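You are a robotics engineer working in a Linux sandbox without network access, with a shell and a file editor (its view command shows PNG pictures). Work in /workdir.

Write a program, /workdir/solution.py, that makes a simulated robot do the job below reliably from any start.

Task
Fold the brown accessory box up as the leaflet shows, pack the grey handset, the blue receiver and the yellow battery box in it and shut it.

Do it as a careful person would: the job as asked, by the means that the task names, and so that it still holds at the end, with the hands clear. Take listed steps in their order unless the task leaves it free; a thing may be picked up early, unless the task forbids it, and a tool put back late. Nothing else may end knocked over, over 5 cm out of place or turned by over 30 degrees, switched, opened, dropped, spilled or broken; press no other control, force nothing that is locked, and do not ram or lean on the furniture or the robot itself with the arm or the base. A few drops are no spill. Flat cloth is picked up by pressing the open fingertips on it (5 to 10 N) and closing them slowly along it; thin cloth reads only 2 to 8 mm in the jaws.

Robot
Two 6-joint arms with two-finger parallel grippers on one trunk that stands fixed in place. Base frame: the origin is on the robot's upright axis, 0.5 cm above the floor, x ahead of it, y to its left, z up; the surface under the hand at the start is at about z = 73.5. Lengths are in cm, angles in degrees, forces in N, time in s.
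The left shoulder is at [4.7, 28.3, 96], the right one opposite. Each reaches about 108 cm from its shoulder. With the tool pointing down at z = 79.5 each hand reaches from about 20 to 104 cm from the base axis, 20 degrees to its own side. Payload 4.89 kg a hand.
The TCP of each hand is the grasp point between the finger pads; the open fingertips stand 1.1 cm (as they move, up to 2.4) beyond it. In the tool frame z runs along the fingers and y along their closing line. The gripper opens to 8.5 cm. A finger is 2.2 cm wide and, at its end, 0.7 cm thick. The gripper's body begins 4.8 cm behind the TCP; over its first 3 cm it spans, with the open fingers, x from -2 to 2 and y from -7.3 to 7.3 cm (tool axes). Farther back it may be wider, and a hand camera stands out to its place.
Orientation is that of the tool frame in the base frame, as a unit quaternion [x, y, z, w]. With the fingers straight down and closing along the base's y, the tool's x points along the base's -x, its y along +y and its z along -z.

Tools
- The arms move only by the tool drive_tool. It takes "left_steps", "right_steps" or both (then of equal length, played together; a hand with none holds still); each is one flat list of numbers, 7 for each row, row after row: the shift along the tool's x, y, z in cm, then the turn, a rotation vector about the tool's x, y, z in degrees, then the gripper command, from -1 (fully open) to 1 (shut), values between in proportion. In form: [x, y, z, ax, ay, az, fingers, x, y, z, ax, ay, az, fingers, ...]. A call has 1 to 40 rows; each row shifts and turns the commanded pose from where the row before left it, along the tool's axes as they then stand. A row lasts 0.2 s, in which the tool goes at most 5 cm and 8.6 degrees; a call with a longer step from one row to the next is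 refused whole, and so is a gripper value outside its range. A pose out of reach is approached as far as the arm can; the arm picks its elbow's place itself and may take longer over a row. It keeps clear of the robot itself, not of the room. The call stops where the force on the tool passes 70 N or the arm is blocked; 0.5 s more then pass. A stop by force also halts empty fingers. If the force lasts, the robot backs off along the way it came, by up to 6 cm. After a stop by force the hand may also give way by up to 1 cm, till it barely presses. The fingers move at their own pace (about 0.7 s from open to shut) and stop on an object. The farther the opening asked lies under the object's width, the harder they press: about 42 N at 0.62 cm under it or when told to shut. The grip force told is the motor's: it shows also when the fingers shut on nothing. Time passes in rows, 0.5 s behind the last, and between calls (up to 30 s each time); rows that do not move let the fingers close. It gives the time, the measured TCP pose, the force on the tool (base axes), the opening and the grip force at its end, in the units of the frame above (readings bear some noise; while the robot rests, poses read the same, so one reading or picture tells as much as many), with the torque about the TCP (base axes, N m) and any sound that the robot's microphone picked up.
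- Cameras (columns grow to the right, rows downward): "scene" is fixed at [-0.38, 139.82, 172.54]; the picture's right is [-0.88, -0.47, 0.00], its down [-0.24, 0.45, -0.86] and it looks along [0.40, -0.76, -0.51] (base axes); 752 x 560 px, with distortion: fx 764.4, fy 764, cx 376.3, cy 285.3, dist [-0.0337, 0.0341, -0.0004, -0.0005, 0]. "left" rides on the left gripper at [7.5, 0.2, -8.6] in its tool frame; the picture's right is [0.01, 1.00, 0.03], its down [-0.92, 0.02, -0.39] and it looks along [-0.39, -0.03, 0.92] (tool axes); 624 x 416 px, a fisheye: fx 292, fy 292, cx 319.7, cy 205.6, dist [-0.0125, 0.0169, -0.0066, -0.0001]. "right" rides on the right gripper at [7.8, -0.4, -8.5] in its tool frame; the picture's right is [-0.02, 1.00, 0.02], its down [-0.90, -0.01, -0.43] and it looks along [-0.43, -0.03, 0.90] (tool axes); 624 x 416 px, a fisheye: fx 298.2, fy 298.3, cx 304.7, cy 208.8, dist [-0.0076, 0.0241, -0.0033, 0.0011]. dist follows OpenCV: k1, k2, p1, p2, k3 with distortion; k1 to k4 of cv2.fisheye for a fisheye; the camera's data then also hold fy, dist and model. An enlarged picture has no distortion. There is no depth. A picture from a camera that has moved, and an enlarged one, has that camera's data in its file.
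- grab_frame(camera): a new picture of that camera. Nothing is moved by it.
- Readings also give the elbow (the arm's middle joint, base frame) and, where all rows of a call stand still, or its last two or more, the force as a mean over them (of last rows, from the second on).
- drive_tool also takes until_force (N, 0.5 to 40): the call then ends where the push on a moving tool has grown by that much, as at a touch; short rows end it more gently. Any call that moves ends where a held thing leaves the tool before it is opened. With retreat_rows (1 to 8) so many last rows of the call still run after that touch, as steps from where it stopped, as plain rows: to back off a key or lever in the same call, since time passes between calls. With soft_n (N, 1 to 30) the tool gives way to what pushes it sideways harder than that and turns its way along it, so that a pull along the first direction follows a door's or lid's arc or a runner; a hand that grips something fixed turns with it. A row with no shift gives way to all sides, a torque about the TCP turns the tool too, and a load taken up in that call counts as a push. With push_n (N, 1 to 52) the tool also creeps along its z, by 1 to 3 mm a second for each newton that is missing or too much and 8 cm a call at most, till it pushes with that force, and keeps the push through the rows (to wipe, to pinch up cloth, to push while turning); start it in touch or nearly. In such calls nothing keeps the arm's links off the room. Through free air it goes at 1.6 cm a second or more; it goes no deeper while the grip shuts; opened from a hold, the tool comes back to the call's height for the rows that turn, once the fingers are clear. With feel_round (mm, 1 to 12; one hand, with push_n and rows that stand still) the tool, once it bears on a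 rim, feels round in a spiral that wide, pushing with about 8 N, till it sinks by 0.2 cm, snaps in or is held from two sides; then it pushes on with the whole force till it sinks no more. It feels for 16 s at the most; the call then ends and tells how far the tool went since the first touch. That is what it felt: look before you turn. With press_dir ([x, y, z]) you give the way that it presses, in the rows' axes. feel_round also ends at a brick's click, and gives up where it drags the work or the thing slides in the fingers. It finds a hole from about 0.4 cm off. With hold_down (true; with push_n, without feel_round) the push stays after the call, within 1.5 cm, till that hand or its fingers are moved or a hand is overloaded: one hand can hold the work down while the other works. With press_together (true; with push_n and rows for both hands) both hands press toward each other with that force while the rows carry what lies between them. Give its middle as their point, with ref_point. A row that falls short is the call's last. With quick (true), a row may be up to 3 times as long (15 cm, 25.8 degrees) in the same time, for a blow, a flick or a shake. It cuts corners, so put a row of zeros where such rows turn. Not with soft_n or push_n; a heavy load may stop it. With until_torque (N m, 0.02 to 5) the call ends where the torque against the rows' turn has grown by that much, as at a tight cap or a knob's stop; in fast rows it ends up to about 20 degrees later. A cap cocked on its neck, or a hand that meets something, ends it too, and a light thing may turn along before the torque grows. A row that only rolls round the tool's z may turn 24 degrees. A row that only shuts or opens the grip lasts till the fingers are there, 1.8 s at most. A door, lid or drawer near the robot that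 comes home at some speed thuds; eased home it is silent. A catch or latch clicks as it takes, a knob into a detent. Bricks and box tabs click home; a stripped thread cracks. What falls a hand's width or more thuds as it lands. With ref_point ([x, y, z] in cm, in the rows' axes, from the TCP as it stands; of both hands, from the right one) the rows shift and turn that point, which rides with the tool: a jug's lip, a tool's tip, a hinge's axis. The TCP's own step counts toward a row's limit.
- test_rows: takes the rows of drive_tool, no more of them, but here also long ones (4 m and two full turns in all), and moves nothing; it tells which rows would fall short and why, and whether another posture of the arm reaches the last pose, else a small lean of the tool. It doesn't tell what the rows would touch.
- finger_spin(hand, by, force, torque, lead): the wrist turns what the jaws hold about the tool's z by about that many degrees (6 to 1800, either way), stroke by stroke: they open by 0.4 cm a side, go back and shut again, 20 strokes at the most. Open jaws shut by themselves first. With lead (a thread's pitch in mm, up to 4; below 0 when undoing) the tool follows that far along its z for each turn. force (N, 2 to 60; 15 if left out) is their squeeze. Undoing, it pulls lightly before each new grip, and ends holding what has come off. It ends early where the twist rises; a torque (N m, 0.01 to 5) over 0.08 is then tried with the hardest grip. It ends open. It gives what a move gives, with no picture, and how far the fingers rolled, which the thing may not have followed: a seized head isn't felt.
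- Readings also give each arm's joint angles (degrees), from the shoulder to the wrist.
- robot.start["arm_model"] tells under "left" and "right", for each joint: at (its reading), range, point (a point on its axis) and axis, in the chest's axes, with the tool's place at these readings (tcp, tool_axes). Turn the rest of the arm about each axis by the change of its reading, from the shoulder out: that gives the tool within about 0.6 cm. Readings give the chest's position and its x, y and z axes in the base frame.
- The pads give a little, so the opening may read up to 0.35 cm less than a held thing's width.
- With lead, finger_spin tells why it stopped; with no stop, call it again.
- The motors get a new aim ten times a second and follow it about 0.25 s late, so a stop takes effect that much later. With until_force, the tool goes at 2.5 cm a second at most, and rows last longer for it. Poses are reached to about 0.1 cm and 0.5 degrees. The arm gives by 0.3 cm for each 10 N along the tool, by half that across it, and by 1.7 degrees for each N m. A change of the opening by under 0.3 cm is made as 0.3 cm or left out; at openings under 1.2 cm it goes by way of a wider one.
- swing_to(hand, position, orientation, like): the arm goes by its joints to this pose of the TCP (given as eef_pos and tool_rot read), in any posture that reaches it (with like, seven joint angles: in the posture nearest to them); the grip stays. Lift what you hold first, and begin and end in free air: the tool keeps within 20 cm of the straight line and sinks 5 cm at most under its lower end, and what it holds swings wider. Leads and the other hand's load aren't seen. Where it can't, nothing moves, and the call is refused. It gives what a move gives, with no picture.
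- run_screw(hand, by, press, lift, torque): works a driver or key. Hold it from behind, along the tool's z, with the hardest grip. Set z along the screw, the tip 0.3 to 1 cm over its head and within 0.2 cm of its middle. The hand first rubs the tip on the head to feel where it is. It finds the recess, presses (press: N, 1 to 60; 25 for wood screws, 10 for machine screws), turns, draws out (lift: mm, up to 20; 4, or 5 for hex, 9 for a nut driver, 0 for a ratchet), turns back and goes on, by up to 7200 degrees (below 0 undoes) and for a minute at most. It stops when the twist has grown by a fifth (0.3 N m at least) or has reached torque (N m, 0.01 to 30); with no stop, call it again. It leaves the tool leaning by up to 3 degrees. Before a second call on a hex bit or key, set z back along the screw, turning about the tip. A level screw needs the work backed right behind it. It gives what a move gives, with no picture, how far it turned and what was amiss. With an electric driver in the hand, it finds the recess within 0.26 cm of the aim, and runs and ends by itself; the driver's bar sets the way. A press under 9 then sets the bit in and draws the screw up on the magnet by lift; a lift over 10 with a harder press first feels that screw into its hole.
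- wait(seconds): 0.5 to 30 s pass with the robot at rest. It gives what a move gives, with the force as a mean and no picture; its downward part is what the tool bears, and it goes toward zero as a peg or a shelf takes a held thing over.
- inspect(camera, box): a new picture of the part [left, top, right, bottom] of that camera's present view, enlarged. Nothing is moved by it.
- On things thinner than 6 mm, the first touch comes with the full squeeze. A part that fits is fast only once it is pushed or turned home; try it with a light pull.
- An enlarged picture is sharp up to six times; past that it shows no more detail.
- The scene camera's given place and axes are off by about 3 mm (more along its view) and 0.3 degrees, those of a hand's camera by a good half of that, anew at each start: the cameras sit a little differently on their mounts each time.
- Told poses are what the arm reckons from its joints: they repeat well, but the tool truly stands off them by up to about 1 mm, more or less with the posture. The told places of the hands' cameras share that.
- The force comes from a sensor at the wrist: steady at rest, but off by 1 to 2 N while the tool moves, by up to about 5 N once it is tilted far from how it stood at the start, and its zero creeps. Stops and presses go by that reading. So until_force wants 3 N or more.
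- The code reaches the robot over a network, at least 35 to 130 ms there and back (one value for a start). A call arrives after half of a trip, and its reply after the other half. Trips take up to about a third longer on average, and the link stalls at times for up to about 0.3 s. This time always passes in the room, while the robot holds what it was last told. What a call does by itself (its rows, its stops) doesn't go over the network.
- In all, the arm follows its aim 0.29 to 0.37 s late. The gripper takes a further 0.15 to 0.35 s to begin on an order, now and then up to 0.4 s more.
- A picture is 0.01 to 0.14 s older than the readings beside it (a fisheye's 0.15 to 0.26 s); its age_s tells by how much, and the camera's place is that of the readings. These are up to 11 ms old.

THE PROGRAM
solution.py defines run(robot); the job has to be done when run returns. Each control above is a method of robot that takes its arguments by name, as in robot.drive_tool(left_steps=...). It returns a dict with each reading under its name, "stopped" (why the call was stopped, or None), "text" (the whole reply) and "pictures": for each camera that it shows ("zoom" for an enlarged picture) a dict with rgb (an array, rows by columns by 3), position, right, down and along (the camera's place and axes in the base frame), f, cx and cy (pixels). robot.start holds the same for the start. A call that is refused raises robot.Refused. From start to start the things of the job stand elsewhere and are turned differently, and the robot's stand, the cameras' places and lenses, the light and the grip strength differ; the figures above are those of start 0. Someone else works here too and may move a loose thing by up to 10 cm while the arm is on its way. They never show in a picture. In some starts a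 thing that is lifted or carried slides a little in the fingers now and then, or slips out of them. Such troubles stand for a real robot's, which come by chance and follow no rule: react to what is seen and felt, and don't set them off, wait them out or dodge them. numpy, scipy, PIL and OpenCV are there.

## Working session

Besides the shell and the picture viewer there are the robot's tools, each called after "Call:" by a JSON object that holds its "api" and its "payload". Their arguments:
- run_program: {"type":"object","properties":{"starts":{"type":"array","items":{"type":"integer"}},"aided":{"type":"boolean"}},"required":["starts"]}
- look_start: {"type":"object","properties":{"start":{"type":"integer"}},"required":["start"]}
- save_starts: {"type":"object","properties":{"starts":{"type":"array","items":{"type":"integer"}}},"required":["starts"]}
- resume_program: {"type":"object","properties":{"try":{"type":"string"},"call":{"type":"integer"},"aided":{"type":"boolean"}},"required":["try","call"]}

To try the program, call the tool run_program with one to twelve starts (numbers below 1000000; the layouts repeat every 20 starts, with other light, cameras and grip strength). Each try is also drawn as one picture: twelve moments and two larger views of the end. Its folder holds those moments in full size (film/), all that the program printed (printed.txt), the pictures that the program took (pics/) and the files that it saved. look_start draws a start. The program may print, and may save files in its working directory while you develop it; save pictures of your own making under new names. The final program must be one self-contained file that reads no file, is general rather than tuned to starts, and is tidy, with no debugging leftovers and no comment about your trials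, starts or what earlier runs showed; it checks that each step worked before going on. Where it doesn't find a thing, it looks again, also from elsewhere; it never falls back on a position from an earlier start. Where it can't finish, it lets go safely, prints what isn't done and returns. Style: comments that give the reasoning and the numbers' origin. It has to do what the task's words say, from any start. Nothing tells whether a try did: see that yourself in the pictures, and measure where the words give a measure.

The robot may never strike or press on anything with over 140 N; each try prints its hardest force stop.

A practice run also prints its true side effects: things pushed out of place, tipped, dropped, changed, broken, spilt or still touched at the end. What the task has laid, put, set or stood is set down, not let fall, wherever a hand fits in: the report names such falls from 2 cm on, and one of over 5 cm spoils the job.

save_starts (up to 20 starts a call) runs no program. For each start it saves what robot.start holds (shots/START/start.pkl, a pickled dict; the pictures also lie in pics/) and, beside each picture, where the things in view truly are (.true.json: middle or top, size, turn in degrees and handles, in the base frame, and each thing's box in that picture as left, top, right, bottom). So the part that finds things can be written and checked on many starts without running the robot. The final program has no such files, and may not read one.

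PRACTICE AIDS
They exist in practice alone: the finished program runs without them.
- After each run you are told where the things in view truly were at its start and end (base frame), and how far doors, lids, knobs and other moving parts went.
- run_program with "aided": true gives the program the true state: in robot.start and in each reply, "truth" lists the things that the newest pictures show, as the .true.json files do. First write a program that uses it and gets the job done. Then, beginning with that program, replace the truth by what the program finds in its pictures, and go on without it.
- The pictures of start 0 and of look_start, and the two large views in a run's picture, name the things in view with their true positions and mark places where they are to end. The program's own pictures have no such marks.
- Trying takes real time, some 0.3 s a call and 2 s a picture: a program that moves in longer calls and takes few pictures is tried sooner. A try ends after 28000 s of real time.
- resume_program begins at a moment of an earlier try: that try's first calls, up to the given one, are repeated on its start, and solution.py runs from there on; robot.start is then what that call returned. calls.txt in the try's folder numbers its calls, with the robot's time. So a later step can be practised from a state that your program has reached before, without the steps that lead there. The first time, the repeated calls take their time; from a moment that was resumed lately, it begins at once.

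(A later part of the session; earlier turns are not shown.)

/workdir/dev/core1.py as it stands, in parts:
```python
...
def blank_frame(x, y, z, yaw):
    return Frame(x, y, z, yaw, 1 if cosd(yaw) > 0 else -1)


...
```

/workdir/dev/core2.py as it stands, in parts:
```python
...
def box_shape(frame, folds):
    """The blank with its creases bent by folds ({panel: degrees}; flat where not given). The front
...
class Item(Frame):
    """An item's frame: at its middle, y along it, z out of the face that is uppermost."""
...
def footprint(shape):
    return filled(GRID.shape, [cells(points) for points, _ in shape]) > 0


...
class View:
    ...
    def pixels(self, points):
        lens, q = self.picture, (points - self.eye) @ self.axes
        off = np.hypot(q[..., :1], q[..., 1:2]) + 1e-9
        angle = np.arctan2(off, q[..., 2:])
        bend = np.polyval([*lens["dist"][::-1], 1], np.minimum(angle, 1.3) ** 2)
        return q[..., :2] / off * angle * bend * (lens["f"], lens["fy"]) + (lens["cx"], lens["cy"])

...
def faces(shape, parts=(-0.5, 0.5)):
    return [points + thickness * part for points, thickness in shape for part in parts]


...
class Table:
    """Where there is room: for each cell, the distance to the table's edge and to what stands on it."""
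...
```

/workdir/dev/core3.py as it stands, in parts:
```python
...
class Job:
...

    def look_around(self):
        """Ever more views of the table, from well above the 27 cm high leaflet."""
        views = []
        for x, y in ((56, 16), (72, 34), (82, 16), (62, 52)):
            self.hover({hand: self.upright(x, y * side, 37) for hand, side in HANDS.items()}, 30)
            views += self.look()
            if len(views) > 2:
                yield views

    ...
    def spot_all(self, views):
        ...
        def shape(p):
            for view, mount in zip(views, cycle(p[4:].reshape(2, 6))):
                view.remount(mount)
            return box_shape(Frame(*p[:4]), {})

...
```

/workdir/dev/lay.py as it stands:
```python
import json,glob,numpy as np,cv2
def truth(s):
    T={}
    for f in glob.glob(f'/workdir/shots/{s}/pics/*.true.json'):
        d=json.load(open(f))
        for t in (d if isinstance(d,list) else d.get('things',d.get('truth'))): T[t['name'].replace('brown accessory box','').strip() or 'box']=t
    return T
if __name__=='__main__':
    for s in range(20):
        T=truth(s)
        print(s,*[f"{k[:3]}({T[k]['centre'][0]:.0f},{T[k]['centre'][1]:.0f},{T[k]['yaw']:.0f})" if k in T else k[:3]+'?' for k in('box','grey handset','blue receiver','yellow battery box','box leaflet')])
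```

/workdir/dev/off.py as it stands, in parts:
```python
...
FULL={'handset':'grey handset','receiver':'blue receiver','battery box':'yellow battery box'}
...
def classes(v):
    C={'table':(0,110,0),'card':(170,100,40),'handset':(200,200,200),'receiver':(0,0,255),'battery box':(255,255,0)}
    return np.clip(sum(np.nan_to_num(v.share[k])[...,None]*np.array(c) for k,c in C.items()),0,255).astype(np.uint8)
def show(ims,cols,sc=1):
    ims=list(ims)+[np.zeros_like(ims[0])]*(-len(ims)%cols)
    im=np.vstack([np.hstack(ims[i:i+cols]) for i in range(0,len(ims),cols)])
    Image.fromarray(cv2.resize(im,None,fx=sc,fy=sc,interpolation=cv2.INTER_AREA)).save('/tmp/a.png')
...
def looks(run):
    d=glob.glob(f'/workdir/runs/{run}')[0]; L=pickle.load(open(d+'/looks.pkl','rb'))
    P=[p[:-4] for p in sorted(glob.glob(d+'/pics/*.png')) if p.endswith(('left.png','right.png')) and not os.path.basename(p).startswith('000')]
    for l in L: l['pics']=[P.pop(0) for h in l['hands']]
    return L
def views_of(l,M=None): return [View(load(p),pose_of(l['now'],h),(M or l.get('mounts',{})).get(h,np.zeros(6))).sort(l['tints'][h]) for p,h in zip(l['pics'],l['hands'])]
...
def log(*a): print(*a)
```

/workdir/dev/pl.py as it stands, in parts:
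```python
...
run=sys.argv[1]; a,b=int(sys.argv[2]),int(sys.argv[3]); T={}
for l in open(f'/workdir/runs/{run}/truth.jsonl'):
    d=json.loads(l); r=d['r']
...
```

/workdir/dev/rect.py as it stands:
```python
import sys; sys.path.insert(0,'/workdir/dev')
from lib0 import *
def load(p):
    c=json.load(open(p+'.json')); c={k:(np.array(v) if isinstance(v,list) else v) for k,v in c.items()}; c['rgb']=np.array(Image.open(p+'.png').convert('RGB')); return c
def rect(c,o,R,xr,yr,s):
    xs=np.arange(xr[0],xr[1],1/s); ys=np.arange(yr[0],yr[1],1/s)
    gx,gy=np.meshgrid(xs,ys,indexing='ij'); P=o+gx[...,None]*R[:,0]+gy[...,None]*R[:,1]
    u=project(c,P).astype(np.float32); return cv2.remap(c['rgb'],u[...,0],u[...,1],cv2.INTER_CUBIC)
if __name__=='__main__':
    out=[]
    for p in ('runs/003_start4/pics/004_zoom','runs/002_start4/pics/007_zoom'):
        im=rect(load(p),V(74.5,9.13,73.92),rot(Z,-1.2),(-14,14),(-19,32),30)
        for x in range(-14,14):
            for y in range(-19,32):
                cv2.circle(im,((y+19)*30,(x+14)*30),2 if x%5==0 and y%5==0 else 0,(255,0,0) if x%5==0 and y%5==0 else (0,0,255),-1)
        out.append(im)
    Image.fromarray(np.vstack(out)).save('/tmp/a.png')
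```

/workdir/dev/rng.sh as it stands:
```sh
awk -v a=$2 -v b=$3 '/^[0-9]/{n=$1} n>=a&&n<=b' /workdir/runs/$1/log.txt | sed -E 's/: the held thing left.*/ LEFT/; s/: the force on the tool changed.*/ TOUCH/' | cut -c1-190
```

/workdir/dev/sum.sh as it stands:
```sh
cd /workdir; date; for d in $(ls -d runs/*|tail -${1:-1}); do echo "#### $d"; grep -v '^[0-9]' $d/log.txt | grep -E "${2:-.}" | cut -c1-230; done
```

Call:
{"api": "run_program", "payload": {"starts": [21,22,24,27,30,36], "aided": true}}

```text
start 21: the program ran to its end; ended at 1056 s after 680 calls; force stops 0; side effects: none; picture: runs/038_start21/film.png
truly, at the start (base frame, cm): brown accessory box middle [65.7, -0.3, 74.8], turned -138.0 degrees; grey handset middle [83.3, -35.0, 75.6], turned -15.0 degrees; brown accessory box inside top [65.8, -0.4, 74.9], turned -138.0 degrees; blue receiver middle [58.9, -35.5, 75.9], turned -57.0 degrees; yellow battery box middle [93.1, 17.4, 75.4], turned -13.0 degrees; brown accessory box inner wall middle [55.6, 10.8, 74.8], turned to 0.0 degrees (shut 90.0, open 0.0); brown accessory box wall top middle [57.2, 9.1, 74.8], turned to 0.0 degrees (shut 90.0, open 0.0); brown accessory box front wall middle [58.8, 7.3, 74.8], turned to -0.0 degrees (shut 90.0, open 0.0); brown accessory box left front ear middle [66.7, 14.6, 74.8], turned to -0.0 degrees (shut 90.0, open 0.0); brown accessory box right front ear middle [50.8, 0.3, 74.8], turned to -0.0 degrees (shut 90.0, open 0.0); brown accessory box left side middle [73.6, 6.9, 74.8], turned to 0.0 degrees (shut 90.0, open 0.0); brown accessory box right lid wing middle [71.9, -21.8, 74.8], turned to 0.0 degrees (shut 90.0, open 0.0); brown accessory box right side middle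 [57.7, -7.5, 74.8], turned to 0.0 degrees (shut 90.0, open 0.0); brown accessory box right back ear middle [64.5, -15.0, 74.8], turned to 0.0 degrees (shut 90.0, open 0.0); brown accessory box lid middle [79.0, -15.1, 74.8], turned to 0.0 degrees (shut 90.0, open 0.0); brown accessory box back wall middle [72.5, -7.9, 74.8], turned to -0.0 degrees (shut 90.0, open 0.0)
truly, at the end (base frame, cm): brown accessory box middle [73.5, 29.2, 74.8], turned -179.0 degrees; grey handset middle [61.6, -6.9, 75.6], turned -107.0 degrees; brown accessory box inside top [73.5, 29.0, 74.9], turned -179.0 degrees; blue receiver middle [71.4, 31.5, 76.2], turned 91.0 degrees; yellow battery box middle [78.9, 31.1, 75.7], turned 0.0 degrees; brown accessory box right side middle [64.8, 29.0, 76.9], turned to 88.8 degrees (shut 90.0, open 0.0); brown accessory box wall top middle [73.4, 37.0, 78.9], turned to 84.2 degrees (shut 90.0, open 0.0); brown accessory box inner wall middle [73.4, 36.6, 77.0], turned to 94.8 degrees (shut 90.0, open 0.0); brown accessory box front wall middle [73.4, 37.3, 76.9], turned to 89.3 degrees (shut 90.0, open 0.0); brown accessory box right back ear middle [67.2, 20.7, 76.9], turned to 75.6 degrees (shut 90.0, open 0.0); brown accessory box left front ear middle [79.5, 37.1, 76.9], turned to 89.5 degrees (shut 90.0, open 0.0); brown accessory box back wall middle [73.6, 18.9, 74.8], turned to 0.0 degrees (shut 90.0, open 0.0); brown accessory box left side middle [82.2, 29.3, 76.9], turned to 88.8 degrees (shut 90.0, open 0.0); brown accessory box left back ear middle [80.1, 20.6, 76.9], turned to 69.2 degrees (shut 90.0, open 0.0); brown accessory box right lid wing middle [65.6, 8.8, 76.4], turned to 91.7 degrees (shut 90.0, open 0.0); brown accessory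 box lid middle [73.8, 9.2, 74.8], turned to -0.0 degrees (shut 90.0, open 0.0)
truly, parts that move: brown accessory box inner wall turns from 90 (shut) to 0 (open) degrees: 0 at the start, 0 to 132.1 on the way, 94.8 at the end; brown accessory box wall top turns from 90 (shut) to 0 (open) degrees: 0 at the start, 0 to 86.2 on the way, 84.2 at the end; brown accessory box front wall turns from 90 (shut) to 0 (open) degrees: -0 at the start, -0.1 to 90.7 on the way, 89.3 at the end; brown accessory box left front ear turns from 90 (shut) to 0 (open) degrees: -0 at the start, -55.6 to 149.9 on the way, 89.5 at the end; brown accessory box right front ear turns from 90 (shut) to 0 (open) degrees: -0 at the start, -62.3 to 149 on the way, 89.5 at the end; brown accessory box left side turns from 90 (shut) to 0 (open) degrees: 0 at the start, 0 to 153.9 on the way, 88.8 at the end; brown accessory box right lid wing turns from 90 (shut) to 0 (open) degrees: 0 at the start, 0 to 157.5 on the way, 91.7 at the end; brown accessory box right side turns from 90 (shut) to 0 (open) degrees: 0 at the start, 0 to 155.7 on the way, 88.8 at the end
Looking again: the handset slipped out of the fingers
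Looking again: the handset's place was not free
Looking again: the receiver slipped out of the fingers
Looking again: the battery box slipped out of the fingers
Looking again: the battery box's place was not free
Looking again: the handset is no longer where it was
Looking again: the handset's place was not free
Stopped: the handset is nowhere to be seen on the table. Not done: unpack handset, unpack receiver, unpack battery box, packing the handset, packing the receiver, packing the battery box, shutting the box.

start 22: the program ran to its end; ended at 581 s after 392 calls; force stops 0; side effects: yellow battery box was let fall 4 cm into its place; picture: runs/038_start22/film.png
truly, at the start (base frame, cm): brown accessory box middle [67.9, -1.8, 73.5], turned -1.0 degrees; grey handset middle [86.2, -33.2, 74.3], turned 24.0 degrees; brown accessory box inside top [67.9, -1.7, 73.6], turned -1.0 degrees; blue receiver middle [60.2, -25.2, 74.6], turned -13.0 degrees; yellow battery box middle [63.7, 38.2, 74.1], turned 167.0 degrees; brown accessory box left lid wing middle [58.6, 18.6, 73.5], turned to 0.0 degrees (shut 90.0, open 0.0); brown accessory box lid middle [68.3, 18.1, 73.5], turned to 0.0 degrees (shut 90.0, open 0.0); brown accessory box left back ear middle [57.4, 8.5, 73.5], turned to 0.0 degrees (shut 90.0, open 0.0); brown accessory box lid flap middle [68.5, 27.3, 73.5], turned to 0.0 degrees (shut 90.0, open 0.0); brown accessory box back wall middle [68.1, 8.4, 73.5], turned to -0.0 degrees (shut 90.0, open 0.0); brown accessory box right lid wing middle [78.1, 18.2, 73.5], turned to 0.0 degrees (shut 90.0, open 0.0); brown accessory box left side middle [57.2, -1.6, 73.5], turned to 0.0 degrees (shut 90.0, open 0.0); brown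 accessory box inner wall middle [67.6, -16.8, 73.5], turned to 0.0 degrees (shut 90.0, open 0.0); brown accessory box wall top middle [67.7, -14.4, 73.5], turned to 0.0 degrees (shut 90.0, open 0.0); brown accessory box right back ear middle [78.8, 8.1, 73.5], turned to 0.0 degrees (shut 90.0, open 0.0); brown accessory box front wall middle [67.7, -12.1, 73.5], turned to -0.0 degrees (shut 90.0, open 0.0)
truly, at the end (base frame, cm): brown accessory box middle [66.5, -3.4, 73.5], turned -2.0 degrees; grey handset middle [65.2, 0.3, 74.6], turned 89.0 degrees; brown accessory box inside top [66.5, -3.2, 73.6], turned -2.0 degrees; blue receiver middle [64.8, -5.8, 74.9], turned -92.0 degrees; yellow battery box middle [66.4, 6.4, 74.9], turned -86.0 degrees
truly, parts that move: brown accessory box left lid wing turns from 90 (shut) to 0 (open) degrees: 0 at the start, 0 to 156.1 on the way, 90.9 at the end; brown accessory box lid turns from 90 (shut) to 0 (open) degrees: 0 at the start, -0.1 to 0.1 on the way, -0 at the end; brown accessory box left back ear turns from 90 (shut) to 0 (open) degrees: 0 at the start, -57 to 148.6 on the way, 85.3 at the end; brown accessory box lid flap turns from 90 (shut) to 0 (open) degrees: 0 at the start, 0 to 93.5 on the way, 47.7 at the end; brown accessory box back wall turns from 90 (shut) to 0 (open) degrees: -0 at the start, -0.3 to 0.1 on the way, 0 at the end; brown accessory box right lid wing turns from 90 (shut) to 0 (open) degrees: 0 at the start, 0 to 158 on the way, 92 at the end; brown accessory box left side turns from 90 (shut) to 0 (open) degrees: 0 at the start, 0 to 154.1 on the way, 89.2 at the end; brown accessory box inner wall turns from 90 (shut) to 0 (open) degrees: 0 at the start, 0 to 124.9 on the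 way, 91.1 at the end
Looking again: the handset slipped out of the fingers
Looking again: the receiver slipped out of the fingers
Looking again: the battery box slipped out of the fingers

start 24: the program ran to its end; ended at 1291 s after 853 calls; force stops 0; side effects: none; picture: runs/038_start24/film.png
truly, at the start (base frame, cm): brown accessory box middle [74.5, 9.1, 74.7], turned -1.0 degrees; grey handset middle [68.2, -25.8, 75.5], turned -11.0 degrees; brown accessory box inside top [74.5, 9.3, 74.9], turned -1.0 degrees; blue receiver middle [62.7, -39.6, 75.8], turned -161.0 degrees; yellow battery box middle [84.4, 48.9, 75.4], turned 133.0 degrees; brown accessory box left front ear middle [63.6, -1.0, 74.7], turned to -0.0 degrees (shut 90.0, open 0.0); brown accessory box inner wall middle [74.2, -5.8, 74.7], turned to 0.0 degrees (shut 90.0, open 0.0); brown accessory box wall top middle [74.2, -3.5, 74.7], turned to 0.0 degrees (shut 90.0, open 0.0); brown accessory box front wall middle [74.3, -1.1, 74.7], turned to -0.0 degrees (shut 90.0, open 0.0); brown accessory box left back ear middle [64.0, 19.5, 74.7], turned to 0.0 degrees (shut 90.0, open 0.0); brown accessory box left lid wing middle [65.1, 29.5, 74.7], turned to 0.0 degrees (shut 90.0, open 0.0); brown accessory box left side middle [63.8, 9.4, 74.7], turned to 0.0 degrees (shut 90.0, open 0.0); brown accessory box lid middle [74.9, 29.1, 74.7], turned to 0.0 degrees (shut 90.0, open 0.0); brown accessory box back wall middle [74.7, 19.4, 74.7], turned to -0.0 degrees (shut 90.0, open 0.0); brown accessory box lid flap middle [75.1, 38.3, 74.7], turned to 0.0 degrees (shut 90.0, open 0.0); brown accessory box right front ear middle [85.0, -1.5, 74.7], turned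 to -0.0 degrees (shut 90.0, open 0.0)
truly, at the end (base frame, cm): blue receiver middle [66.3, -6.0, 76.1], turned -90.0 degrees; brown accessory box wall top middle [68.2, -11.3, 78.9], turned to 86.8 degrees (shut 90.0, open 0.0); brown accessory box front wall middle [68.2, -11.7, 76.8], turned to 89.3 degrees (shut 90.0, open 0.0); brown accessory box lid flap middle [68.2, -10.5, 77.8], turned to 87.7 degrees (shut 90.0, open 0.0); brown accessory box left side middle [59.6, -3.4, 76.8], turned to 88.9 degrees (shut 90.0, open 0.0); brown accessory box left lid wing middle [60.1, -3.0, 77.6], turned to 89.6 degrees (shut 90.0, open 0.0); brown accessory box back wall middle [68.4, 4.8, 76.8], turned to 86.7 degrees (shut 90.0, open 0.0); brown accessory box lid middle [68.3, -2.7, 79.1], turned to 91.0 degrees (shut 90.0, open 0.0); brown accessory box right lid wing middle [76.5, -3.1, 77.6], turned to 91.6 degrees (shut 90.0, open 0.0); brown accessory box right side middle [77.0, -3.6, 76.8], turned to 89.1 degrees (shut 90.0, open 0.0)
truly, parts that move: brown accessory box left front ear turns from 90 (shut) to 0 (open) degrees: -0 at the start, -48.5 to 150.8 on the way, 89.5 at the end; brown accessory box inner wall turns from 90 (shut) to 0 (open) degrees: 0 at the start, 0 to 124.7 on the way, 92.2 at the end; brown accessory box wall top turns from 90 (shut) to 0 (open) degrees: 0 at the start, 0 to 88.8 on the way, 86.8 at the end; brown accessory box front wall turns from 90 (shut) to 0 (open) degrees: -0 at the start, -0.1 to 90.7 on the way, 89.3 at the end; brown accessory box left back ear turns from 90 (shut) to 0 (open) degrees: 0 at the start, -48.5 to 149.9 on the way, 89.2 at the end; brown accessory box left lid wing turns from 90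 (shut) to 0 (open) degrees: 0 at the start, 0 to 158.4 on the way, 89.6 at the end; brown accessory box left side turns from 90 (shut) to 0 (open) degrees: 0 at the start, 0 to 151.7 on the way, 88.9 at the end; brown accessory box lid turns from 90 (shut) to 0 (open) degrees: 0 at the start, -0.6 to 91 on the way, 91 at the end
Looking again: the handset slipped out of the fingers
Looking again: the receiver slipped out of the fingers
Looking again: the battery box slipped out of the fingers
Looking again: the fingers met something on the way round the battery box
Looking again: the handset slipped out of the fingers
Looking again: the receiver slipped out of the fingers
Looking again: the battery box slipped out of the fingers
Looking again: the fingers did not get hold of the battery box
Looking again: the fingers did not get hold of the battery box
Looking again: the battery box is no longer where it was
The box is folded, packed and shut.

start 27: the program ran to its end; ended at 1278 s after 872 calls; force stops 0; side effects: none; picture: runs/038_start27/film.png
truly, at the start (base frame, cm): brown accessory box middle [62.6, -20.8, 73.5], turned 14.0 degrees; grey handset middle [57.7, -43.0, 74.3], turned -86.0 degrees; brown accessory box inside top [62.5, -20.7, 73.6], turned 14.0 degrees; blue receiver middle [87.2, -25.8, 74.6], turned -148.0 degrees; yellow battery box middle [64.5, 13.3, 74.1], turned 109.0 degrees; brown accessory box left front ear middle [54.8, -33.6, 73.5], turned to -0.0 degrees (shut 90.0, open 0.0); brown accessory box inner wall middle [66.3, -35.3, 73.5], turned to 0.0 degrees (shut 90.0, open 0.0); brown accessory box wall top middle [65.7, -33.0, 73.5], turned to 0.0 degrees (shut 90.0, open 0.0); brown accessory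 box front wall middle [65.1, -30.7, 73.5], turned to -0.0 degrees (shut 90.0, open 0.0); brown accessory box left side middle [52.2, -23.5, 73.5], turned to 0.0 degrees (shut 90.0, open 0.0); brown accessory box lid flap middle [55.3, 7.4, 73.5], turned to 0.0 degrees (shut 90.0, open 0.0); brown accessory box lid middle [57.6, -1.5, 73.5], turned to 0.0 degrees (shut 90.0, open 0.0); brown accessory box right lid wing middle [67.0, 1.2, 73.5], turned to 0.0 degrees (shut 90.0, open 0.0); brown accessory box left lid wing middle [48.1, -3.7, 73.5], turned to 0.0 degrees (shut 90.0, open 0.0); brown accessory box right front ear middle [75.5, -28.2, 73.5], turned to -0.0 degrees (shut 90.0, open 0.0); brown accessory box left back ear middle [49.7, -13.7, 73.5], turned to 0.0 degrees (shut 90.0, open 0.0)
truly, at the end (base frame, cm): brown accessory box middle [62.6, -5.0, 73.5], turned 0.0 degrees; brown accessory box wall top middle [62.6, -12.9, 77.6], turned to 87.6 degrees (shut 90.0, open 0.0); brown accessory box front wall middle [62.6, -13.2, 75.6], turned to 89.2 degrees (shut 90.0, open 0.0); brown accessory box lid flap middle [62.6, -12.0, 76.7], turned to 87.8 degrees (shut 90.0, open 0.0); brown accessory box inner wall middle [62.6, -12.5, 75.6], turned to 91.4 degrees (shut 90.0, open 0.0); brown accessory box left lid wing middle [54.4, -4.7, 76.4], turned to 90.1 degrees (shut 90.0, open 0.0); brown accessory box left side middle [53.9, -5.1, 75.6], turned to 89.3 degrees (shut 90.0, open 0.0); brown accessory box lid middle [62.6, -4.3, 77.9], turned to 90.8 degrees (shut 90.0, open 0.0); brown accessory box back wall middle [62.5, 3.3, 75.6], turned to 86.6 degrees (shut 90.0, open 0.0); brown accessory box right side middle [71.3, -5.0, 75.6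], turned to 89.1 degrees (shut 90.0, open 0.0)
truly, parts that move: brown accessory box left front ear turns from 90 (shut) to 0 (open) degrees: -0 at the start, -70.1 to 150.5 on the way, 89.5 at the end; brown accessory box inner wall turns from 90 (shut) to 0 (open) degrees: 0 at the start, 0 to 133.6 on the way, 91.4 at the end; brown accessory box wall top turns from 90 (shut) to 0 (open) degrees: 0 at the start, 0 to 89.7 on the way, 87.6 at the end; brown accessory box front wall turns from 90 (shut) to 0 (open) degrees: -0 at the start, -0.1 to 90.7 on the way, 89.2 at the end; brown accessory box left side turns from 90 (shut) to 0 (open) degrees: 0 at the start, 0 to 158 on the way, 89.3 at the end; brown accessory box lid flap turns from 90 (shut) to 0 (open) degrees: 0 at the start, 0 to 100.7 on the way, 87.8 at the end; brown accessory box lid turns from 90 (shut) to 0 (open) degrees: 0 at the start, -0.1 to 90.8 on the way, 90.8 at the end; brown accessory box right lid wing turns from 90 (shut) to 0 (open) degrees: 0 at the start, 0 to 156.7 on the way, 90.5 at the end
Looking again: the handset slipped out of the fingers
Looking again: the receiver is no longer where it was
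Looking again: the receiver slipped out of the fingers
Looking again: the battery box slipped out of the fingers
Looking again: the handset slipped out of the fingers
Looking again: the receiver slipped out of the fingers
Looking again: the battery box slipped out of the fingers
The box is folded, packed and shut.

start 30: the program ran to its end; ended at 140 s after 86 calls; force stops 0; side effects: none; picture: runs/038_start30/film.png
truly, at the start (base frame, cm): brown accessory box middle [58.3, 6.8, 74.5], turned -1.0 degrees; grey handset middle [80.9, -5.7, 75.3], turned -132.0 degrees; brown accessory box inside top [58.3, 6.9, 74.6], turned -1.0 degrees; blue receiver middle [68.0, -32.4, 75.6], turned 96.0 degrees; yellow battery box middle [55.0, 44.6, 75.1], turned -158.0 degrees; brown accessory box inner wall middle [57.9, -8.2, 74.5], turned to 0.0 degrees (shut 90.0, open 0.0); brown accessory box wall top middle [58.0, -5.9, 74.5], turned to 0.0 degrees (shut 90.0, open 0.0); brown accessory box front wall middle [58.0, -3.5, 74.5], turned to -0.0 degrees (shut 90.0, open 0.0); brown accessory box lid flap middle [59.0, 35.9, 74.5], turned to 0.0 degrees (shut 90.0, open 0.0); brown accessory box right front ear middle [68.7, -3.9, 74.5], turned to -0.0 degrees (shut 90.0, open 0.0); brown accessory box lid middle [58.7, 26.7, 74.5], turned to 0.0 degrees (shut 90.0, open 0.0); brown accessory box left front ear middle [47.3, -3.4, 74.5], turned to -0.0 degrees (shut 90.0, open 0.0); brown accessory box left lid wing middle [49.0, 27.2, 74.5], turned to 0.0 degrees (shut 90.0, open 0.0); brown accessory box right lid wing middle [68.5, 26.7, 74.5], turned to 0.0 degrees (shut 90.0, open 0.0); box leaflet middle [84.1, 26.1, 87.6],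 turned -80.0 degrees; brown accessory box back wall middle [58.5, 17.0, 74.5], turned to -0.0 degrees (shut 90.0, open 0.0)
truly, at the end (base frame, cm): brown accessory box middle [62.7, -3.3, 74.5], turned 10.0 degrees; grey handset middle [81.7, -39.5, 75.3], turned -90.0 degrees; brown accessory box inside top [62.6, -3.2, 74.6], turned 10.0 degrees; blue receiver middle [68.0, -32.4, 75.6], turned 96.0 degrees; yellow battery box middle [55.0, 44.6, 75.1], turned -158.0 degrees; brown accessory box lid flap middle [57.6, 25.4, 74.5], turned to 0.0 degrees (shut 90.0, open 0.0); brown accessory box lid middle [59.2, 16.3, 74.5], turned to 0.0 degrees (shut 90.0, open 0.0); brown accessory box left front ear middle [53.9, -15.4, 74.5], turned to 0.0 degrees (shut 90.0, open 0.0); brown accessory box inner wall middle [65.3, -18.1, 74.5], turned to 0.0 degrees (shut 90.0, open 0.0); brown accessory box left lid wing middle [49.5, 14.9, 74.5], turned to -0.0 degrees (shut 90.0, open 0.0); brown accessory box right lid wing middle [68.8, 18.2, 74.5], turned to 0.0 degrees (shut 90.0, open 0.0); brown accessory box wall top middle [64.8, -15.8, 74.5], turned to 0.0 degrees (shut 90.0, open 0.0); brown accessory box front wall middle [64.4, -13.4, 74.5], turned to -0.0 degrees (shut 90.0, open 0.0); box leaflet middle [84.1, 26.1, 87.6], turned -80.0 degrees; brown accessory box back wall middle [60.9, 6.7, 74.5], turned to -0.0 degrees (shut 90.0, open 0.0); brown accessory box left side middle [52.1, -5.2, 74.5], turned to -0.0 degrees (shut 90.0, open 0.0)
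truly, parts that move: brown accessory box inner wall turns from 90 (shut) to 0 (open) degrees: 0 at the start, 0 to 0 on the way, 0 at the end; brown accessory box wall top turns from 90 (shut) to 0 (open) degrees: 0 at the start, 0 to 0 on the way, 0 at the end; brown accessory box front wall turns from 90 (shut) to 0 (open) degrees: -0 at the start, -0 to -0 on the way, -0 at the end; brown accessory box lid flap turns from 90 (shut) to 0 (open) degrees: 0 at the start, 0 to 0 on the way, 0 at the end; brown accessory box right front ear turns from 90 (shut) to 0 (open) degrees: -0 at the start, -0 to -0 on the way, 0 at the end; brown accessory box lid turns from 90 (shut) to 0 (open) degrees: 0 at the start, 0 to 0 on the way, 0 at the end; brown accessory box left front ear turns from 90 (shut) to 0 (open) degrees: -0 at the start, -0 to -0 on the way, 0 at the end; brown accessory box left lid wing turns from 90 (shut) to 0 (open) degrees: 0 at the start, 0 to 0 on the way, -0 at the end
Stopped: the blank could not be slid to where there is room to fold it. Not done: making room, the sides, the ears, the front wall, the lid's wings, the lid's flap, packing the handset, packing the receiver, packing the battery box, unpack handset, unpack receiver, unpack battery box, packing the handset, packing the receiver, packing the battery box, shutting the box.

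start 36: the program ran to its end; ended at 673 s after 443 calls; force stops 0; side effects: none; picture: runs/038_start36/film.png
truly, at the start (base frame, cm): brown accessory box middle [66.9, 4.5, 73.6], turned 5.0 degrees; grey handset middle [59.3, -33.3, 74.4], turned 22.0 degrees; brown accessory box inside top [66.9, 4.7, 73.8], turned 5.0 degrees; blue receiver middle [89.7, -11.3, 74.7], turned 12.0 degrees; yellow battery box middle [68.8, 53.7, 74.3], turned -19.0 degrees; brown accessory box left front ear middle [57.1, -6.7, 73.6], turned to -0.0 degrees (shut 90.0, open 0.0); brown accessory box inner wall middle [68.1, -10.4, 73.6], turned to 0.0 degrees (shut 90.0, open 0.0); brown accessory box left lid wing middle [55.5, 23.8, 73.6], turned to 0.0 degrees (shut 90.0, open 0.0); brown accessory box wall top middle [67.9, -8.0, 73.6], turned to 0.0 degrees (shut 90.0, open 0.0); brown accessory box lid middle [65.2, 24.4, 73.6], turned to 0.0 degrees (shut 90.0, open 0.0); brown accessory box front wall middle [67.7, -5.7, 73.6], turned to -0.0 degrees (shut 90.0, open 0.0); brown accessory box left back ear middle [55.4, 13.8, 73.6], turned to 0.0 degrees (shut 90.0, open 0.0); brown accessory box lid flap middle [64.4, 33.6, 73.6], turned to 0.0 degrees (shut 90.0, open 0.0); brown accessory box back wall middle [66.0, 14.7, 73.6], turned to -0.0 degrees (shut 90.0, open 0.0); brown accessory box right lid wing middle [74.9, 25.5, 73.6], turned to 0.0 degrees (shut 90.0, open 0.0); brown accessory box left side middle [56.2, 3.6, 73.6], turned to 0.0 degrees (shut 90.0, open 0.0)
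truly, at the end (base frame, cm): brown accessory box middle [63.5, -1.2, 73.6], turned 1.0 degrees; grey handset middle [61.7, 2.7, 74.7], turned 90.0 degrees; brown accessory box inside top [63.5, -1.0, 73.8], turned 1.0 degrees; blue receiver middle [61.4, -2.5, 75.0], turned 91.0 degrees; yellow battery box middle [62.3, -7.3, 76.5], turned 1.0 degrees; brown accessory box lid flap middle [63.1, 27.4, 74.9], turned to 48.4 degrees (shut 90.0, open 0.0); brown accessory box left lid wing middle [55.0, 18.9, 75.2], turned to 87.9 degrees (shut 90.0, open 0.0); brown accessory box lid middle [63.2, 18.7, 73.6], turned to -0.0 degrees (shut 90.0, open 0.0); brown accessory box right lid wing middle [71.4, 19.1, 75.2], turned to 91.5 degrees (shut 90.0, open 0.0); brown accessory box wall top middle [63.6, -9.1, 77.8], turned to 85.5 degrees (shut 90.0, open 0.0); brown accessory box left front ear middle [57.4, -9.1, 75.7], turned to 89.5 degrees (shut 90.0, open 0.0); brown accessory box front wall middle [63.6, -9.4, 75.7], turned to 89.3 degrees (shut 90.0, open 0.0); brown accessory box inner wall middle [63.6, -8.7, 75.8], turned to 93.5 degrees (shut 90.0, open 0.0); brown accessory box left back ear middle [57.0, 6.7, 75.7], turned to 86.4 degrees (shut 90.0, open 0.0); brown accessory box back wall middle [63.3, 9.0, 73.6], turned to 0.0 degrees (shut 90.0, open 0.0); brown accessory box right back ear middle [69.7, 6.9, 75.7], turned to 85.4 degrees (shut 90.0, open 0.0)
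truly, parts that move: brown accessory box left front ear turns from 90 (shut) to 0 (open) degrees: -0 at the start, -40.1 to 151.7 on the way, 89.5 at the end; brown accessory box inner wall turns from 90 (shut) to 0 (open) degrees: 0 at the start, 0 to 130.2 on the way, 93.5 at the end; brown accessory box left lid wing turns from 90 (shut) to 0 (open) degrees: 0 at the start, 0 to 151.1 on the way, 87.9 at the end; brown accessory box wall top turns from 90 (shut) to 0 (open) degrees: 0 at the start, 0 to 87.3 on the way, 85.5 at the end; brown accessory box lid turns from 90 (shut) to 0 (open) degrees: 0 at the start, -0.4 to 0.1 on the way, -0 at the end; brown accessory box front wall turns from 90 (shut) to 0 (open) degrees: -0 at the start, -0.1 to 90.7 on the way, 89.3 at the end; brown accessory box left back ear turns from 90 (shut) to 0 (open) degrees: 0 at the start, -40.1 to 151 on the way, 86.4 at the end; brown accessory box lid flap turns from 90 (shut) to 0 (open) degrees: 0 at the start, 0 to 95 on the way, 48.4 at the end
Looking again: the handset slipped out of the fingers
Looking again: the receiver slipped out of the fingers
Looking again: the receiver is no longer where it was
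Looking again: the battery box slipped out of the fingers
Stopped: the battery box is nowhere to be seen on the table. Not done: packing the battery box, unpack handset, unpack receiver, unpack battery box, packing the handset, packing the receiver, packing the battery box, shutting the box.
```

```bash
cd /workdir; sh dev/sum.sh 6 'DROP|DRAW|FOUND|AGAIN|TROUBLE|END|Error' | grep -v slipped | cut -c1-130
```

```text
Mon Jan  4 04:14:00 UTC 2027
#### runs/038_start21
  AGAIN ['far side']
== DROP handset [2.5 9.5 0. ]
== 235 FOUND handset true [ 2.1 10.   1.1] yaw 83 tilt 0 err [0.1 0.  0.3] 0 [-0. 18.]
  AGAIN the handset's place was not free
== 278 FOUND handset true [ 2.  11.4  1.1] yaw 80 tilt 0 err [ 0.1 -0.   0.3] 0 [ -0. -21.]
== DRAW
== 306 FOUND handset true [ 0.8 13.5  1.1] yaw 76 tilt 0 err [ 0.1 -0.   0.3] 0 [ -1. -18.]
== DROP receiver [-4.9 -8.9  0. ]
== 356 FOUND receiver true [ -1.9 -15.9   1.1] yaw 84 tilt 180 err [ 0.1 -0.   0.1] -1 [0 0]
== DROP battery box [ -2.3 -11.6   0. ]
== 411 FOUND battery box true [ -2.1 -11.4   0.6] yaw 29 tilt 0 err [-0.  -0.1  0.1] 0 [-10.  -5.]
== DRAW
== 439 FOUND battery box true [ -2.1 -13.7   0.6] yaw 29 tilt 0 err [ 0.  -0.   0.1] -1 [-1. 21.]
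  AGAIN the battery box's place was not free
== 470 FOUND battery box true [ -9.6 -19.8   0.6] yaw 45 tilt 0 err [ 0.  -0.   0.2] -1 [0 0]
  AGAIN the handset is no longer where it was
== 515 FOUND handset true [-1.4  3.9  1.1] yaw 90 tilt 0 err [0.  0.  0.4] 0 [  1. -19.]
  AGAIN the handset's place was not free
== 565 FOUND handset true [-7.3 28.8  0.8] yaw 78 tilt 0 err [0.2 0.2 0.5] 1 [  7. -35.]
== DRAW
== 593 FOUND handset true [-7.9 30.3  0.8] yaw 74 tilt 0 err [0.2 0.3 0.1] 1 [-0. 29.]
== DRAW
== 621 FOUND handset true [-9.7 32.1  0.8] yaw 75 tilt 0 err [-0.  -0.1  0.3] 1 [ -2. -38.]
== DRAW
== 648 FOUND handset true [-10.9  34.3   0.8] yaw 60 tilt 0 err [0.  0.  0.5] 3 [ -5. -39.]
== DRAW
== 676 FOUND handset true [-12.4  35.8   0.8] yaw 72 tilt 0 err [1.5 1.5 0.5] -9 [ -5. -39.]
TROUBLE the handset is nowhere to be seen on the table
== 680 1056s END at [73.5 29.2] -179.0 err [ 0.01 -0.14  0.13] -0.3 LS89 RS89 LF90 RF90 LB69 RB76 FW89 WT84 IW95 LW89 RW92 FL42
#### runs/038_start22
== DROP handset [-10.9   3.5   0. ]
== 233 FOUND handset true [-12.8   1.    0.9] yaw -4 tilt 0 err [0.2 0.  0. ] 1 [ 1. 44.]
== DRAW
== 261 FOUND handset true [-15.    1.4   0.9] yaw 8 tilt 0 err [ 0.1 -0.3 -0.2] 0 [ 7. -1.]
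== DROP receiver [-11.5  -5.6   0. ]
== 308 FOUND receiver true [-14.7  -5.1   1.2] yaw -81 tilt 0 err [-0.1 -0.1  0.1] 0 [0 0]
== DROP battery box [-3.2  8.4  0. ]
== 363 FOUND battery box true [-1.8  8.3  1.5] yaw 88 tilt 90 err [-0.   0.3  0.6] 88 [-28.  87.]
== DRAW
== 392 FOUND battery box true [-0.4  9.7  1.5] yaw -85 tilt 90 err [-1.4 -1.1  0.6] 81 [-28.  87.]
TROUBLE Error 392 Traceback (most recent call last):
    try: job.work(); job.arms.wait(10); job.err('END')
IndexError: index 57 is out of bounds for axis 0 with size 52
#### runs/038_start24
== DROP handset [-5.4 -1.   0. ]
== 236 FOUND handset true [-4.1 -1.4  1.1] yaw -27 tilt 0 err [-0.2 -0.2  0.3] 0 [ 0. 18.]
== DROP receiver [-2.1 -9.3  0. ]
== 295 FOUND receiver true [ -1.4 -11.1   2. ] yaw -13 tilt 90 err [-0.   0.1 -0.1] -90 [  1. -93.]
== 333 FOUND receiver true [ 12.3 -30.5   1.1] yaw -88 tilt 180 err [0.1 0.  0.1] 0 [ 0. 11.]
== DROP battery box [9.6 2.5 0. ]
== 392 FOUND battery box true [10.7  2.8  1.2] yaw 1 tilt 90 err [-0.  -0.  -0.1] 2 [ 0. 94.]
  AGAIN the fingers met something on the way round the battery box
== 421 FOUND battery box true [10.8  2.8  1.2] yaw 1 tilt 90 err [-0.  -0.1 -0. ] 2 [ 4. 92.]
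== DRAW
== 440 FOUND battery box true [10.8  2.8  1.2] yaw 1 tilt 90 err [ 1.1 -0.1 -0.4] -1 [0 0]
== DROP handset [-4.  -4.8  0. ]
== 543 FOUND handset true [-4.1 -4.7  5.2] yaw 70 tilt 2 err [-0.  -0.   0.1] -1 [  1. -14.]
== DROP receiver [ -6.7 -10.7   0. ]
== 602 FOUND receiver true [ -5.7 -16.6   1.1] yaw -80 tilt 0 err [-0. -0.  0.] 0 [ 1. 13.]
== DROP battery box [  1.7 -10.3   0. ]
== 661 FOUND battery box true [  3.5 -11.5   2.5] yaw 32 tilt 90 err [-0.4  1.5  1.2] -17 [-13.  -0.]
  AGAIN the fingers did not get hold of the battery box
== 695 FOUND battery box true [  3.5 -11.5   2.5] yaw 32 tilt 90 err [-0.3  1.4  1.3] -23 [ 0. -6.]
  AGAIN the fingers did not get hold of the battery box
== 729 FOUND battery box true [  3.5 -11.5   2.5] yaw 32 tilt 90 err [-0.3  1.4  1.4] -21 [1. 0.]
  AGAIN the battery box is no longer where it was
== 756 FOUND battery box true [  3.5 -11.5   2.5] yaw 32 tilt 90 err [-0.3  1.4  1. ] -20 [-24.   3.]
== DRAW
== 776 FOUND battery box true [  3.  -12.5   0.7] yaw 39 tilt 0 err [-0.   0.1  0.1] -2 [0 0]
== 853 1291s END at [68.3 -3.5] -1.0 err [-0.05  0.04  0.09] 0.5 LS89 RS89 LF90 RF90 LB89 RB89 FW89 WT87 IW92 BW87 LID91 LW90 RW92
#### runs/038_start27
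== DROP handset [ 5.4 -5.3  0. ]
== 231 FOUND handset true [ 5.5 -5.2  5.2] yaw -77 tilt 2 err [-0. -0.  0.] 0 [-0. -5.]
  AGAIN the receiver is no longer where it was
== 268 FOUND receiver true [ 19.4 -30.    1.2] yaw 33 tilt 0 err [ 0.1 -0.1  0.1] 0 [0 0]
== DROP receiver [-0.4 -4.7  0. ]
== 305 FOUND receiver true [-0.6 -4.7  1.5] yaw -89 tilt 0 err [ 0.  -0.3  0.1] 0 [-1. -7.]
== DRAW
== 333 FOUND receiver true [-0.6 -2.4  1.5] yaw -89 tilt 0 err [0.  0.  0.3] 0 [-1. 16.]
== DROP battery box [-9.3  3.8  0. ]
== 391 FOUND battery box true [-10.6   5.3   1.2] yaw 1 tilt 90 err [ 0.1 -0.1  0.1] -6 [ 7. 89.]
== DRAW
== 419 FOUND battery box true [-10.5   5.2   1.2] yaw -4 tilt 90 err [-0.  -0.1  0. ] 0 [-1. 91.]
== DRAW
== 448 FOUND battery box true [-10.7   5.    1.2] yaw -5 tilt 90 err [ 0.1 -0.   0.2] -2 [  8. -87.]
== DRAW
== 475 FOUND battery box true [-10.8   5.    1.2] yaw -4 tilt 90 err [ 0.  -0.1  0.1] -1 [ 8. 91.]
== DRAW
== 502 FOUND battery box true [-9.9  4.8  1.2] yaw 2 tilt 90 err [ 0.  -0.   0.1] -4 [ 8. 92.]
== DRAW
== 521 FOUND battery box true [-11.2   4.8   0.7] yaw -1 tilt 180 err [ 0.1 -0.1  0.1] 1 [0 0]
== DROP handset [-10.5   2.2   0. ]
== 624 FOUND handset true [ 12.9 -29.5   0.9] yaw 89 tilt 0 err [-26.7  28.3   0.1] -77 [3. 2.]
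== DROP receiver [ -6.6 -10.9   0. ]
== 679 FOUND receiver true [ -2.  -34.4   1.2] yaw 89 tilt 0 err [-6.  23.5 -0. ] -3 [-1.  8.]
== DRAW
== 707 FOUND receiver true [ -2.  -34.4   1.2] yaw 89 tilt 0 err [-6.3 21.3  0.1] -11 [ -1. -12.]
== DROP battery box [-3.7 -8.4  0. ]
== 766 FOUND battery box true [-4.6 -9.6  2.5] yaw 3 tilt 90 err [0.2 0.6 0.2] -11 [-27.   1.]
== DRAW
== 795 FOUND battery box true [ -4.3 -13.1   0.7] yaw 3 tilt 0 err [0.1 0.1 0. ] 1 [-0. -3.]
== 872 1278s END at [62.6 -5. ] 0.0 err [ 0.02 -0.03  0.09] 0.4 LS89 RS89 LF90 RF90 LB89 RB89 FW89 WT88 IW91 BW87 LID91 LW90 RW90 
#### runs/038_start30
TROUBLE the blank could not be slid to where there is room to fold it
== 86 140s END at [62.7 -3.3] 10.0 err [-0.11 -0.05  0.06] -0.1 
#### runs/038_start36
== DROP handset [-9.8  5.8  0. ]
== 222 FOUND handset true [-11.2   5.1   3.7] yaw -65 tilt 32 err [-0.  -0.   0.1] 9 [ 29. -21.]
== DRAW
== 250 FOUND handset true [-11.2   5.    3.7] yaw -65 tilt 32 err [-0.   0.   0.1] 9 [ 28. -22.]
== DROP receiver [  4.5 -10.9   0. ]
== 309 FOUND receiver true [  3.9 -13.    1.9] yaw 56 tilt 90 err [-0.1  0.1  0.2] 28 [-0. 88.]
== 335 FOUND receiver true [ 12.4 -28.8   2.2] yaw 90 tilt 135 err [-0.  -0.8 -1. ] -1 [0 0]
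  AGAIN the receiver is no longer where it was
== 354 FOUND receiver true [  4.2 -30.3   1. ] yaw 89 tilt 180 err [0.  0.1 0.2] 0 [0 0]
== DROP battery box [-1.3 -7.   0. ]
== 409 FOUND battery box true [-1.3 -6.7  4.3] yaw 0 tilt 52 err [-0.  -0.2 -0.2] 8 [-38. -31.]
== DRAW
== 439 FOUND battery box true [-1.2 -6.2  2.8] yaw 0 tilt 69 err [-0.1  0.8  1.3] 7 [-38. -31.]
TROUBLE the battery box is nowhere to be seen on the table
== 443 673s END at [63.5 -1.2] 1.0 err [-0.09  0.12  0.22] -0.2 LS89 RS89 LF90 RF90 LB86 RB85 FW89 WT86 IW94 LW88 RW92 FL48
```

```bash
cd /workdir; grep -E "goal|located" runs/038_start30/log.txt | cut -c1-120; sh dev/rng.sh 038_start21 236 266 | grep -v hover | cut -c1-170; grep -B22 "AGAIN \['far" runs/038_start21/log.txt | grep -E "peel|press|down" | cut -c1-120; rm -f /tmp/a.png; python3 - <<'EOF'
import sys; sys.path.insert(0,'/workdir/dev')
from off import *
L=looks('038_start30'); V=views_of(L[0],L[-1]['mounts'])+views_of(L[1],L[-1]['mounts'])
j=Job.__new__(Job); j.z=73.5; j.items={}; j.folds={}
j.spot_all(V); T=Table(V,j.z,box_shape(j.box,{})+[i.shape[0] for i in j.items.values()])
im=np.dstack([np.clip(T.clearances*20,0,255),np.clip(T.margins*40,0,255),footprint(box_shape(blank_frame(*L[-1]['box']),{}))*255]).astype(np.uint8)[::-1,::-1]
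show([cv2.resize(im,(624,416))]+[v.picture['rgb'] for v in views_of(L[-1])[:1]],2)
EOF
```

```text
  goal [63.   -4.   74.38] 8 ['handset']
== 47 70s located at [61.6 -0.9] 9.0 err [-0.04  0.    0.06] 0.3 
  goal [63.   -4.   74.38] 8 []
== 58 87s located at [62.6 -3.2] 10.0 err [-0.06 -0.01  0.06] -0.1 
  goal [63.   -4.   74.38] 8 []
== 69 104s located at [62.6 -3.3] 10.0 err [-0.01 -0.05  0.06] -0.1 
  goal [63.   -4.   74.38] 8 []
== 82 123s located at [62.7 -3.3] 10.0 err [-0.11 -0.05  0.06] -0.1 
238 approach 392s rF[-0.3 0.6 -0.2] w8.53 
239 wait 393s lF[0.3 -0.3 -1.2] w8.48 rF[-0.4 0.6 -0.2] w8.53 
  item handset [ 69.04  -3.88 -94.37] 0.88 0.87
241 pick 395s rF[-0.4 1.5 -0.6] w6.03 
242 pick 398s rF[-1.0 0.8 1.3] w6.03 LID0
243 pick 400s rF[-0.6 0.6 4.2] w4.28 LB86 box[66.3, 6.3, 74.8] y-178 t0
244 wait 401s lF[0.2 -0.6 -1.1] w8.48 rF[-0.8 0.5 4.5] w4.28 
245 wait 402s lF[0.0 -0.6 -1.0] w8.48 rF[-0.7 0.6 4.3] w4.28 
246 wait 403s lF[0.1 -0.4 -1.0] w8.48 rF[-0.5 0.7 4.2] w4.28 
247 wait 404s lF[0.4 -0.6 -0.9] w8.48 rF[-0.8 0.8 4.3] w4.28 
248 carry 406s rF[-1.4 1.6 -0.4] w4.28 
249 carry 407s rF[-0.4 0.9 -0.9] w4.28 box[65.9, 7.5, 74.8] y-175 t0
250 wait 408s lF[0.2 -0.7 -1.1] w8.48 rF[-0.5 1.1 -0.9] w4.28 
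  confirm [-0.22  1.69  0.  ] 2.85 1.0
252 carry 410s rF[-0.7 1.6 -0.9] w4.28 LB69 FL49 box[66.0, 7.5, 74.8] y-175 t0
253 lower 413s rF[-1.4 1.1 -0.6] w4.28 
254 lower 415s rF[-0.8 0.8 0.1] w4.28  stopped in row 6 (right hand) TOUCH
  set down [-0.02  0.1   0.07] [-0.5  0.3  0.5]
255 move_item 416s rF[-0.4 1.4 0.0] w4.56 
256 move_item 418s rF[-0.2 1.1 -0.7] w8.53 
  AGAIN the handset's place was not free
257 let_go 419s lF[-0.2 -0.6 -0.9] w8.48 rF[0.0 1.2 -0.4] w8.53 
258 let_go 421s lF[0.1 -0.7 -0.9] w8.48 rF[-0.6 2.2 -0.6] w8.53 
260 wait 426s lF[0.2 -0.4 -1.1] w8.48 rF[-0.3 0.7 -0.5] w8.53 
  box match 1.0 0 1.0 [] []
== 262 426s located at [66.   7.5] -175.0 err [-0.04 -0.02  0.13] 0.2 LS89 RS89 LF90 RF90 LB69 RB86 FW89 WT84 IW95 LW89 RW92 FL49
264 wait 432s lF[0.4 -0.7 -1.5] w8.48 rF[-0.1 0.2 0.0] w8.53 
45 peel 61s lF[-14.0 1.1 3.3] w8.55 RS38 box[67.1, 5.8, 74.8] y-179 t0
   down [-0.02  0.02 -0.13] slip [0.33 0.01 0.  ] F [-14.3   1.2   3.5]
46 peel 62s lF[-10.1 -0.9 12.2] w8.55 RS70
53 press 78s lF[0.1 0.4 1.8] w8.55 
54 peel 79s lF[17.7 2.9 1.3] w8.55 box[66.9, 5.8, 74.8] y-179 t0
55 peel 82s lF[0.5 0.1 -0.8] w8.53 box[66.9, 5.8, 74.8] y-178 t0
   down [-0.03  0.01 -0.13] slip [ 0.  0. -0.] F [ 0.6  0.3 -0.7]
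56 peel 84s lF[0.6 -0.1 -0.6] w8.53 
  blank [58.23  6.71 74.38 -1.32] 0.92 1.0
  item handset [80.77 -5.91 47.21] 0.87 0.57
  item receiver [ 67.89 -32.47  95.42] 0.77 0.88
  item battery box [55.01 44.5  22.09] 0.93 0.92
```

View /tmp/a.png

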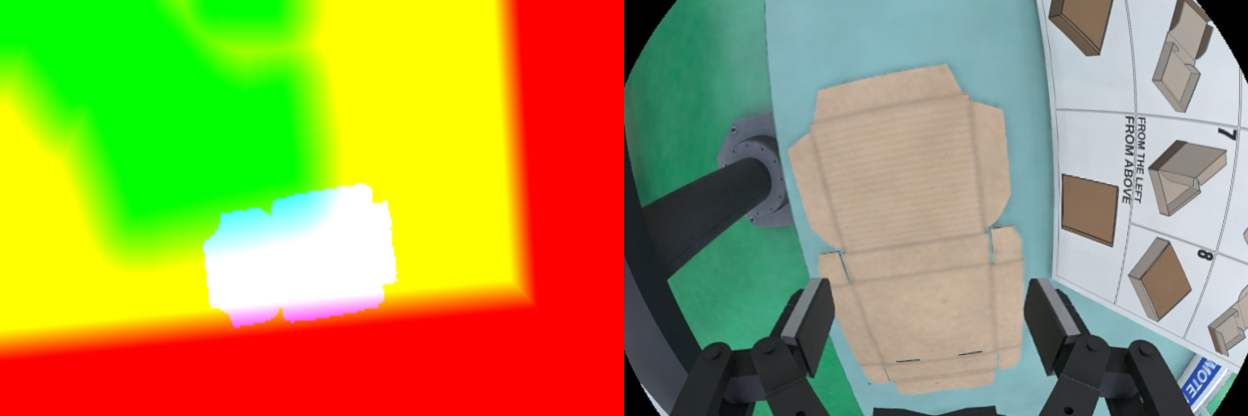

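```bash
cd /workdir; cat > dev/tb.py <<'EOF'
# dataset of tumbled items: every find_item of the drop runs
from off import *
def cases(pattern):
    out=[]
    for run in sorted(glob.glob('/workdir/runs/'+pattern)):
        L=looks(os.path.basename(run)); ns=[l['n'] for l in L]; fresh={}
        for l in open(run+'/truth.jsonl'):
            d=json.loads(l); fresh[d['n']]={t['name'] for t in d['r'].get('truth') or []}
        for line in open(run+'/log.txt'):
            if ' FOUND ' in line:
                n=int(line.split()[1]); name=line.split('FOUND ')[1].split(' true')[0]; i=ns.index(n); k=i
                while L[k-1]['who']=='look_around' and i-k<3: k-=1
                ok=any(FULL[name] in fresh.get(m,()) for m in range(n-12,n+1))
                out.append(dict(run=run[-7:],n=n,name=name,L=L[k:i+1],pre=L[k-1],t=L[i]['T'][FULL[name]],fresh=ok,first=L[:2]))
    return out
def job_of(c):
    l=c['L'][-1]; j=Job.__new__(Job); j.z=l['z']; j.box=blank_frame(*l['box']); j.folds=l['folds']; j.items={k:Item(k,*v) for k,v in l['items'].items()}; return j
def crops(V,P,shapes=(),r=7):
    ims=[];ims2=[]
    for v in V:
        u=v.pixels(np.array(P,float)); k=70/(r*v.picture['f']/norm(P-v.eye)); M=np.float32([[k,0,70-k*u[0]],[0,k,70-k*u[1]]])
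        for out,src in((ims,v.picture['rgb']),(ims2,classes(v))):
            im=cv2.warpAffine(src,M,(140,140))
            for sh,col in zip(shapes if out is ims2 else (),((255,0,0),(0,255,255))): cv2.polylines(im,[cv2.convexHull(np.rint(((v.pixels(np.vstack(faces(sh)))-u)*k+70)*16).astype(np.int32))],True,col,1,cv2.LINE_AA,4)
            out.append(im)
    pad=[np.zeros((140,140,3),np.uint8)]*(10-len(V)); return ims+pad+ims2+pad
if __name__=='__main__':
    C=cases(sys.argv[1]); ims=[]
    for c in C:
        if f"{c['run'][-2:]}:{c['n']}" in sys.argv[2:]:
            V=sum([views_of(l) for l in [c['pre']]+c['L']],[]); t=c['t']
            ims+=crops(V,t['centre'],[Item(c['name'],*t['centre'],t['yaw']).shape] if t['tilt']<5 else [])
    show(ims,10)
EOF
rm -f /tmp/a.png; python3 dev/tb.py '038*' 21:621 22:233 27:333 24:661
```

```text
(no output)
```

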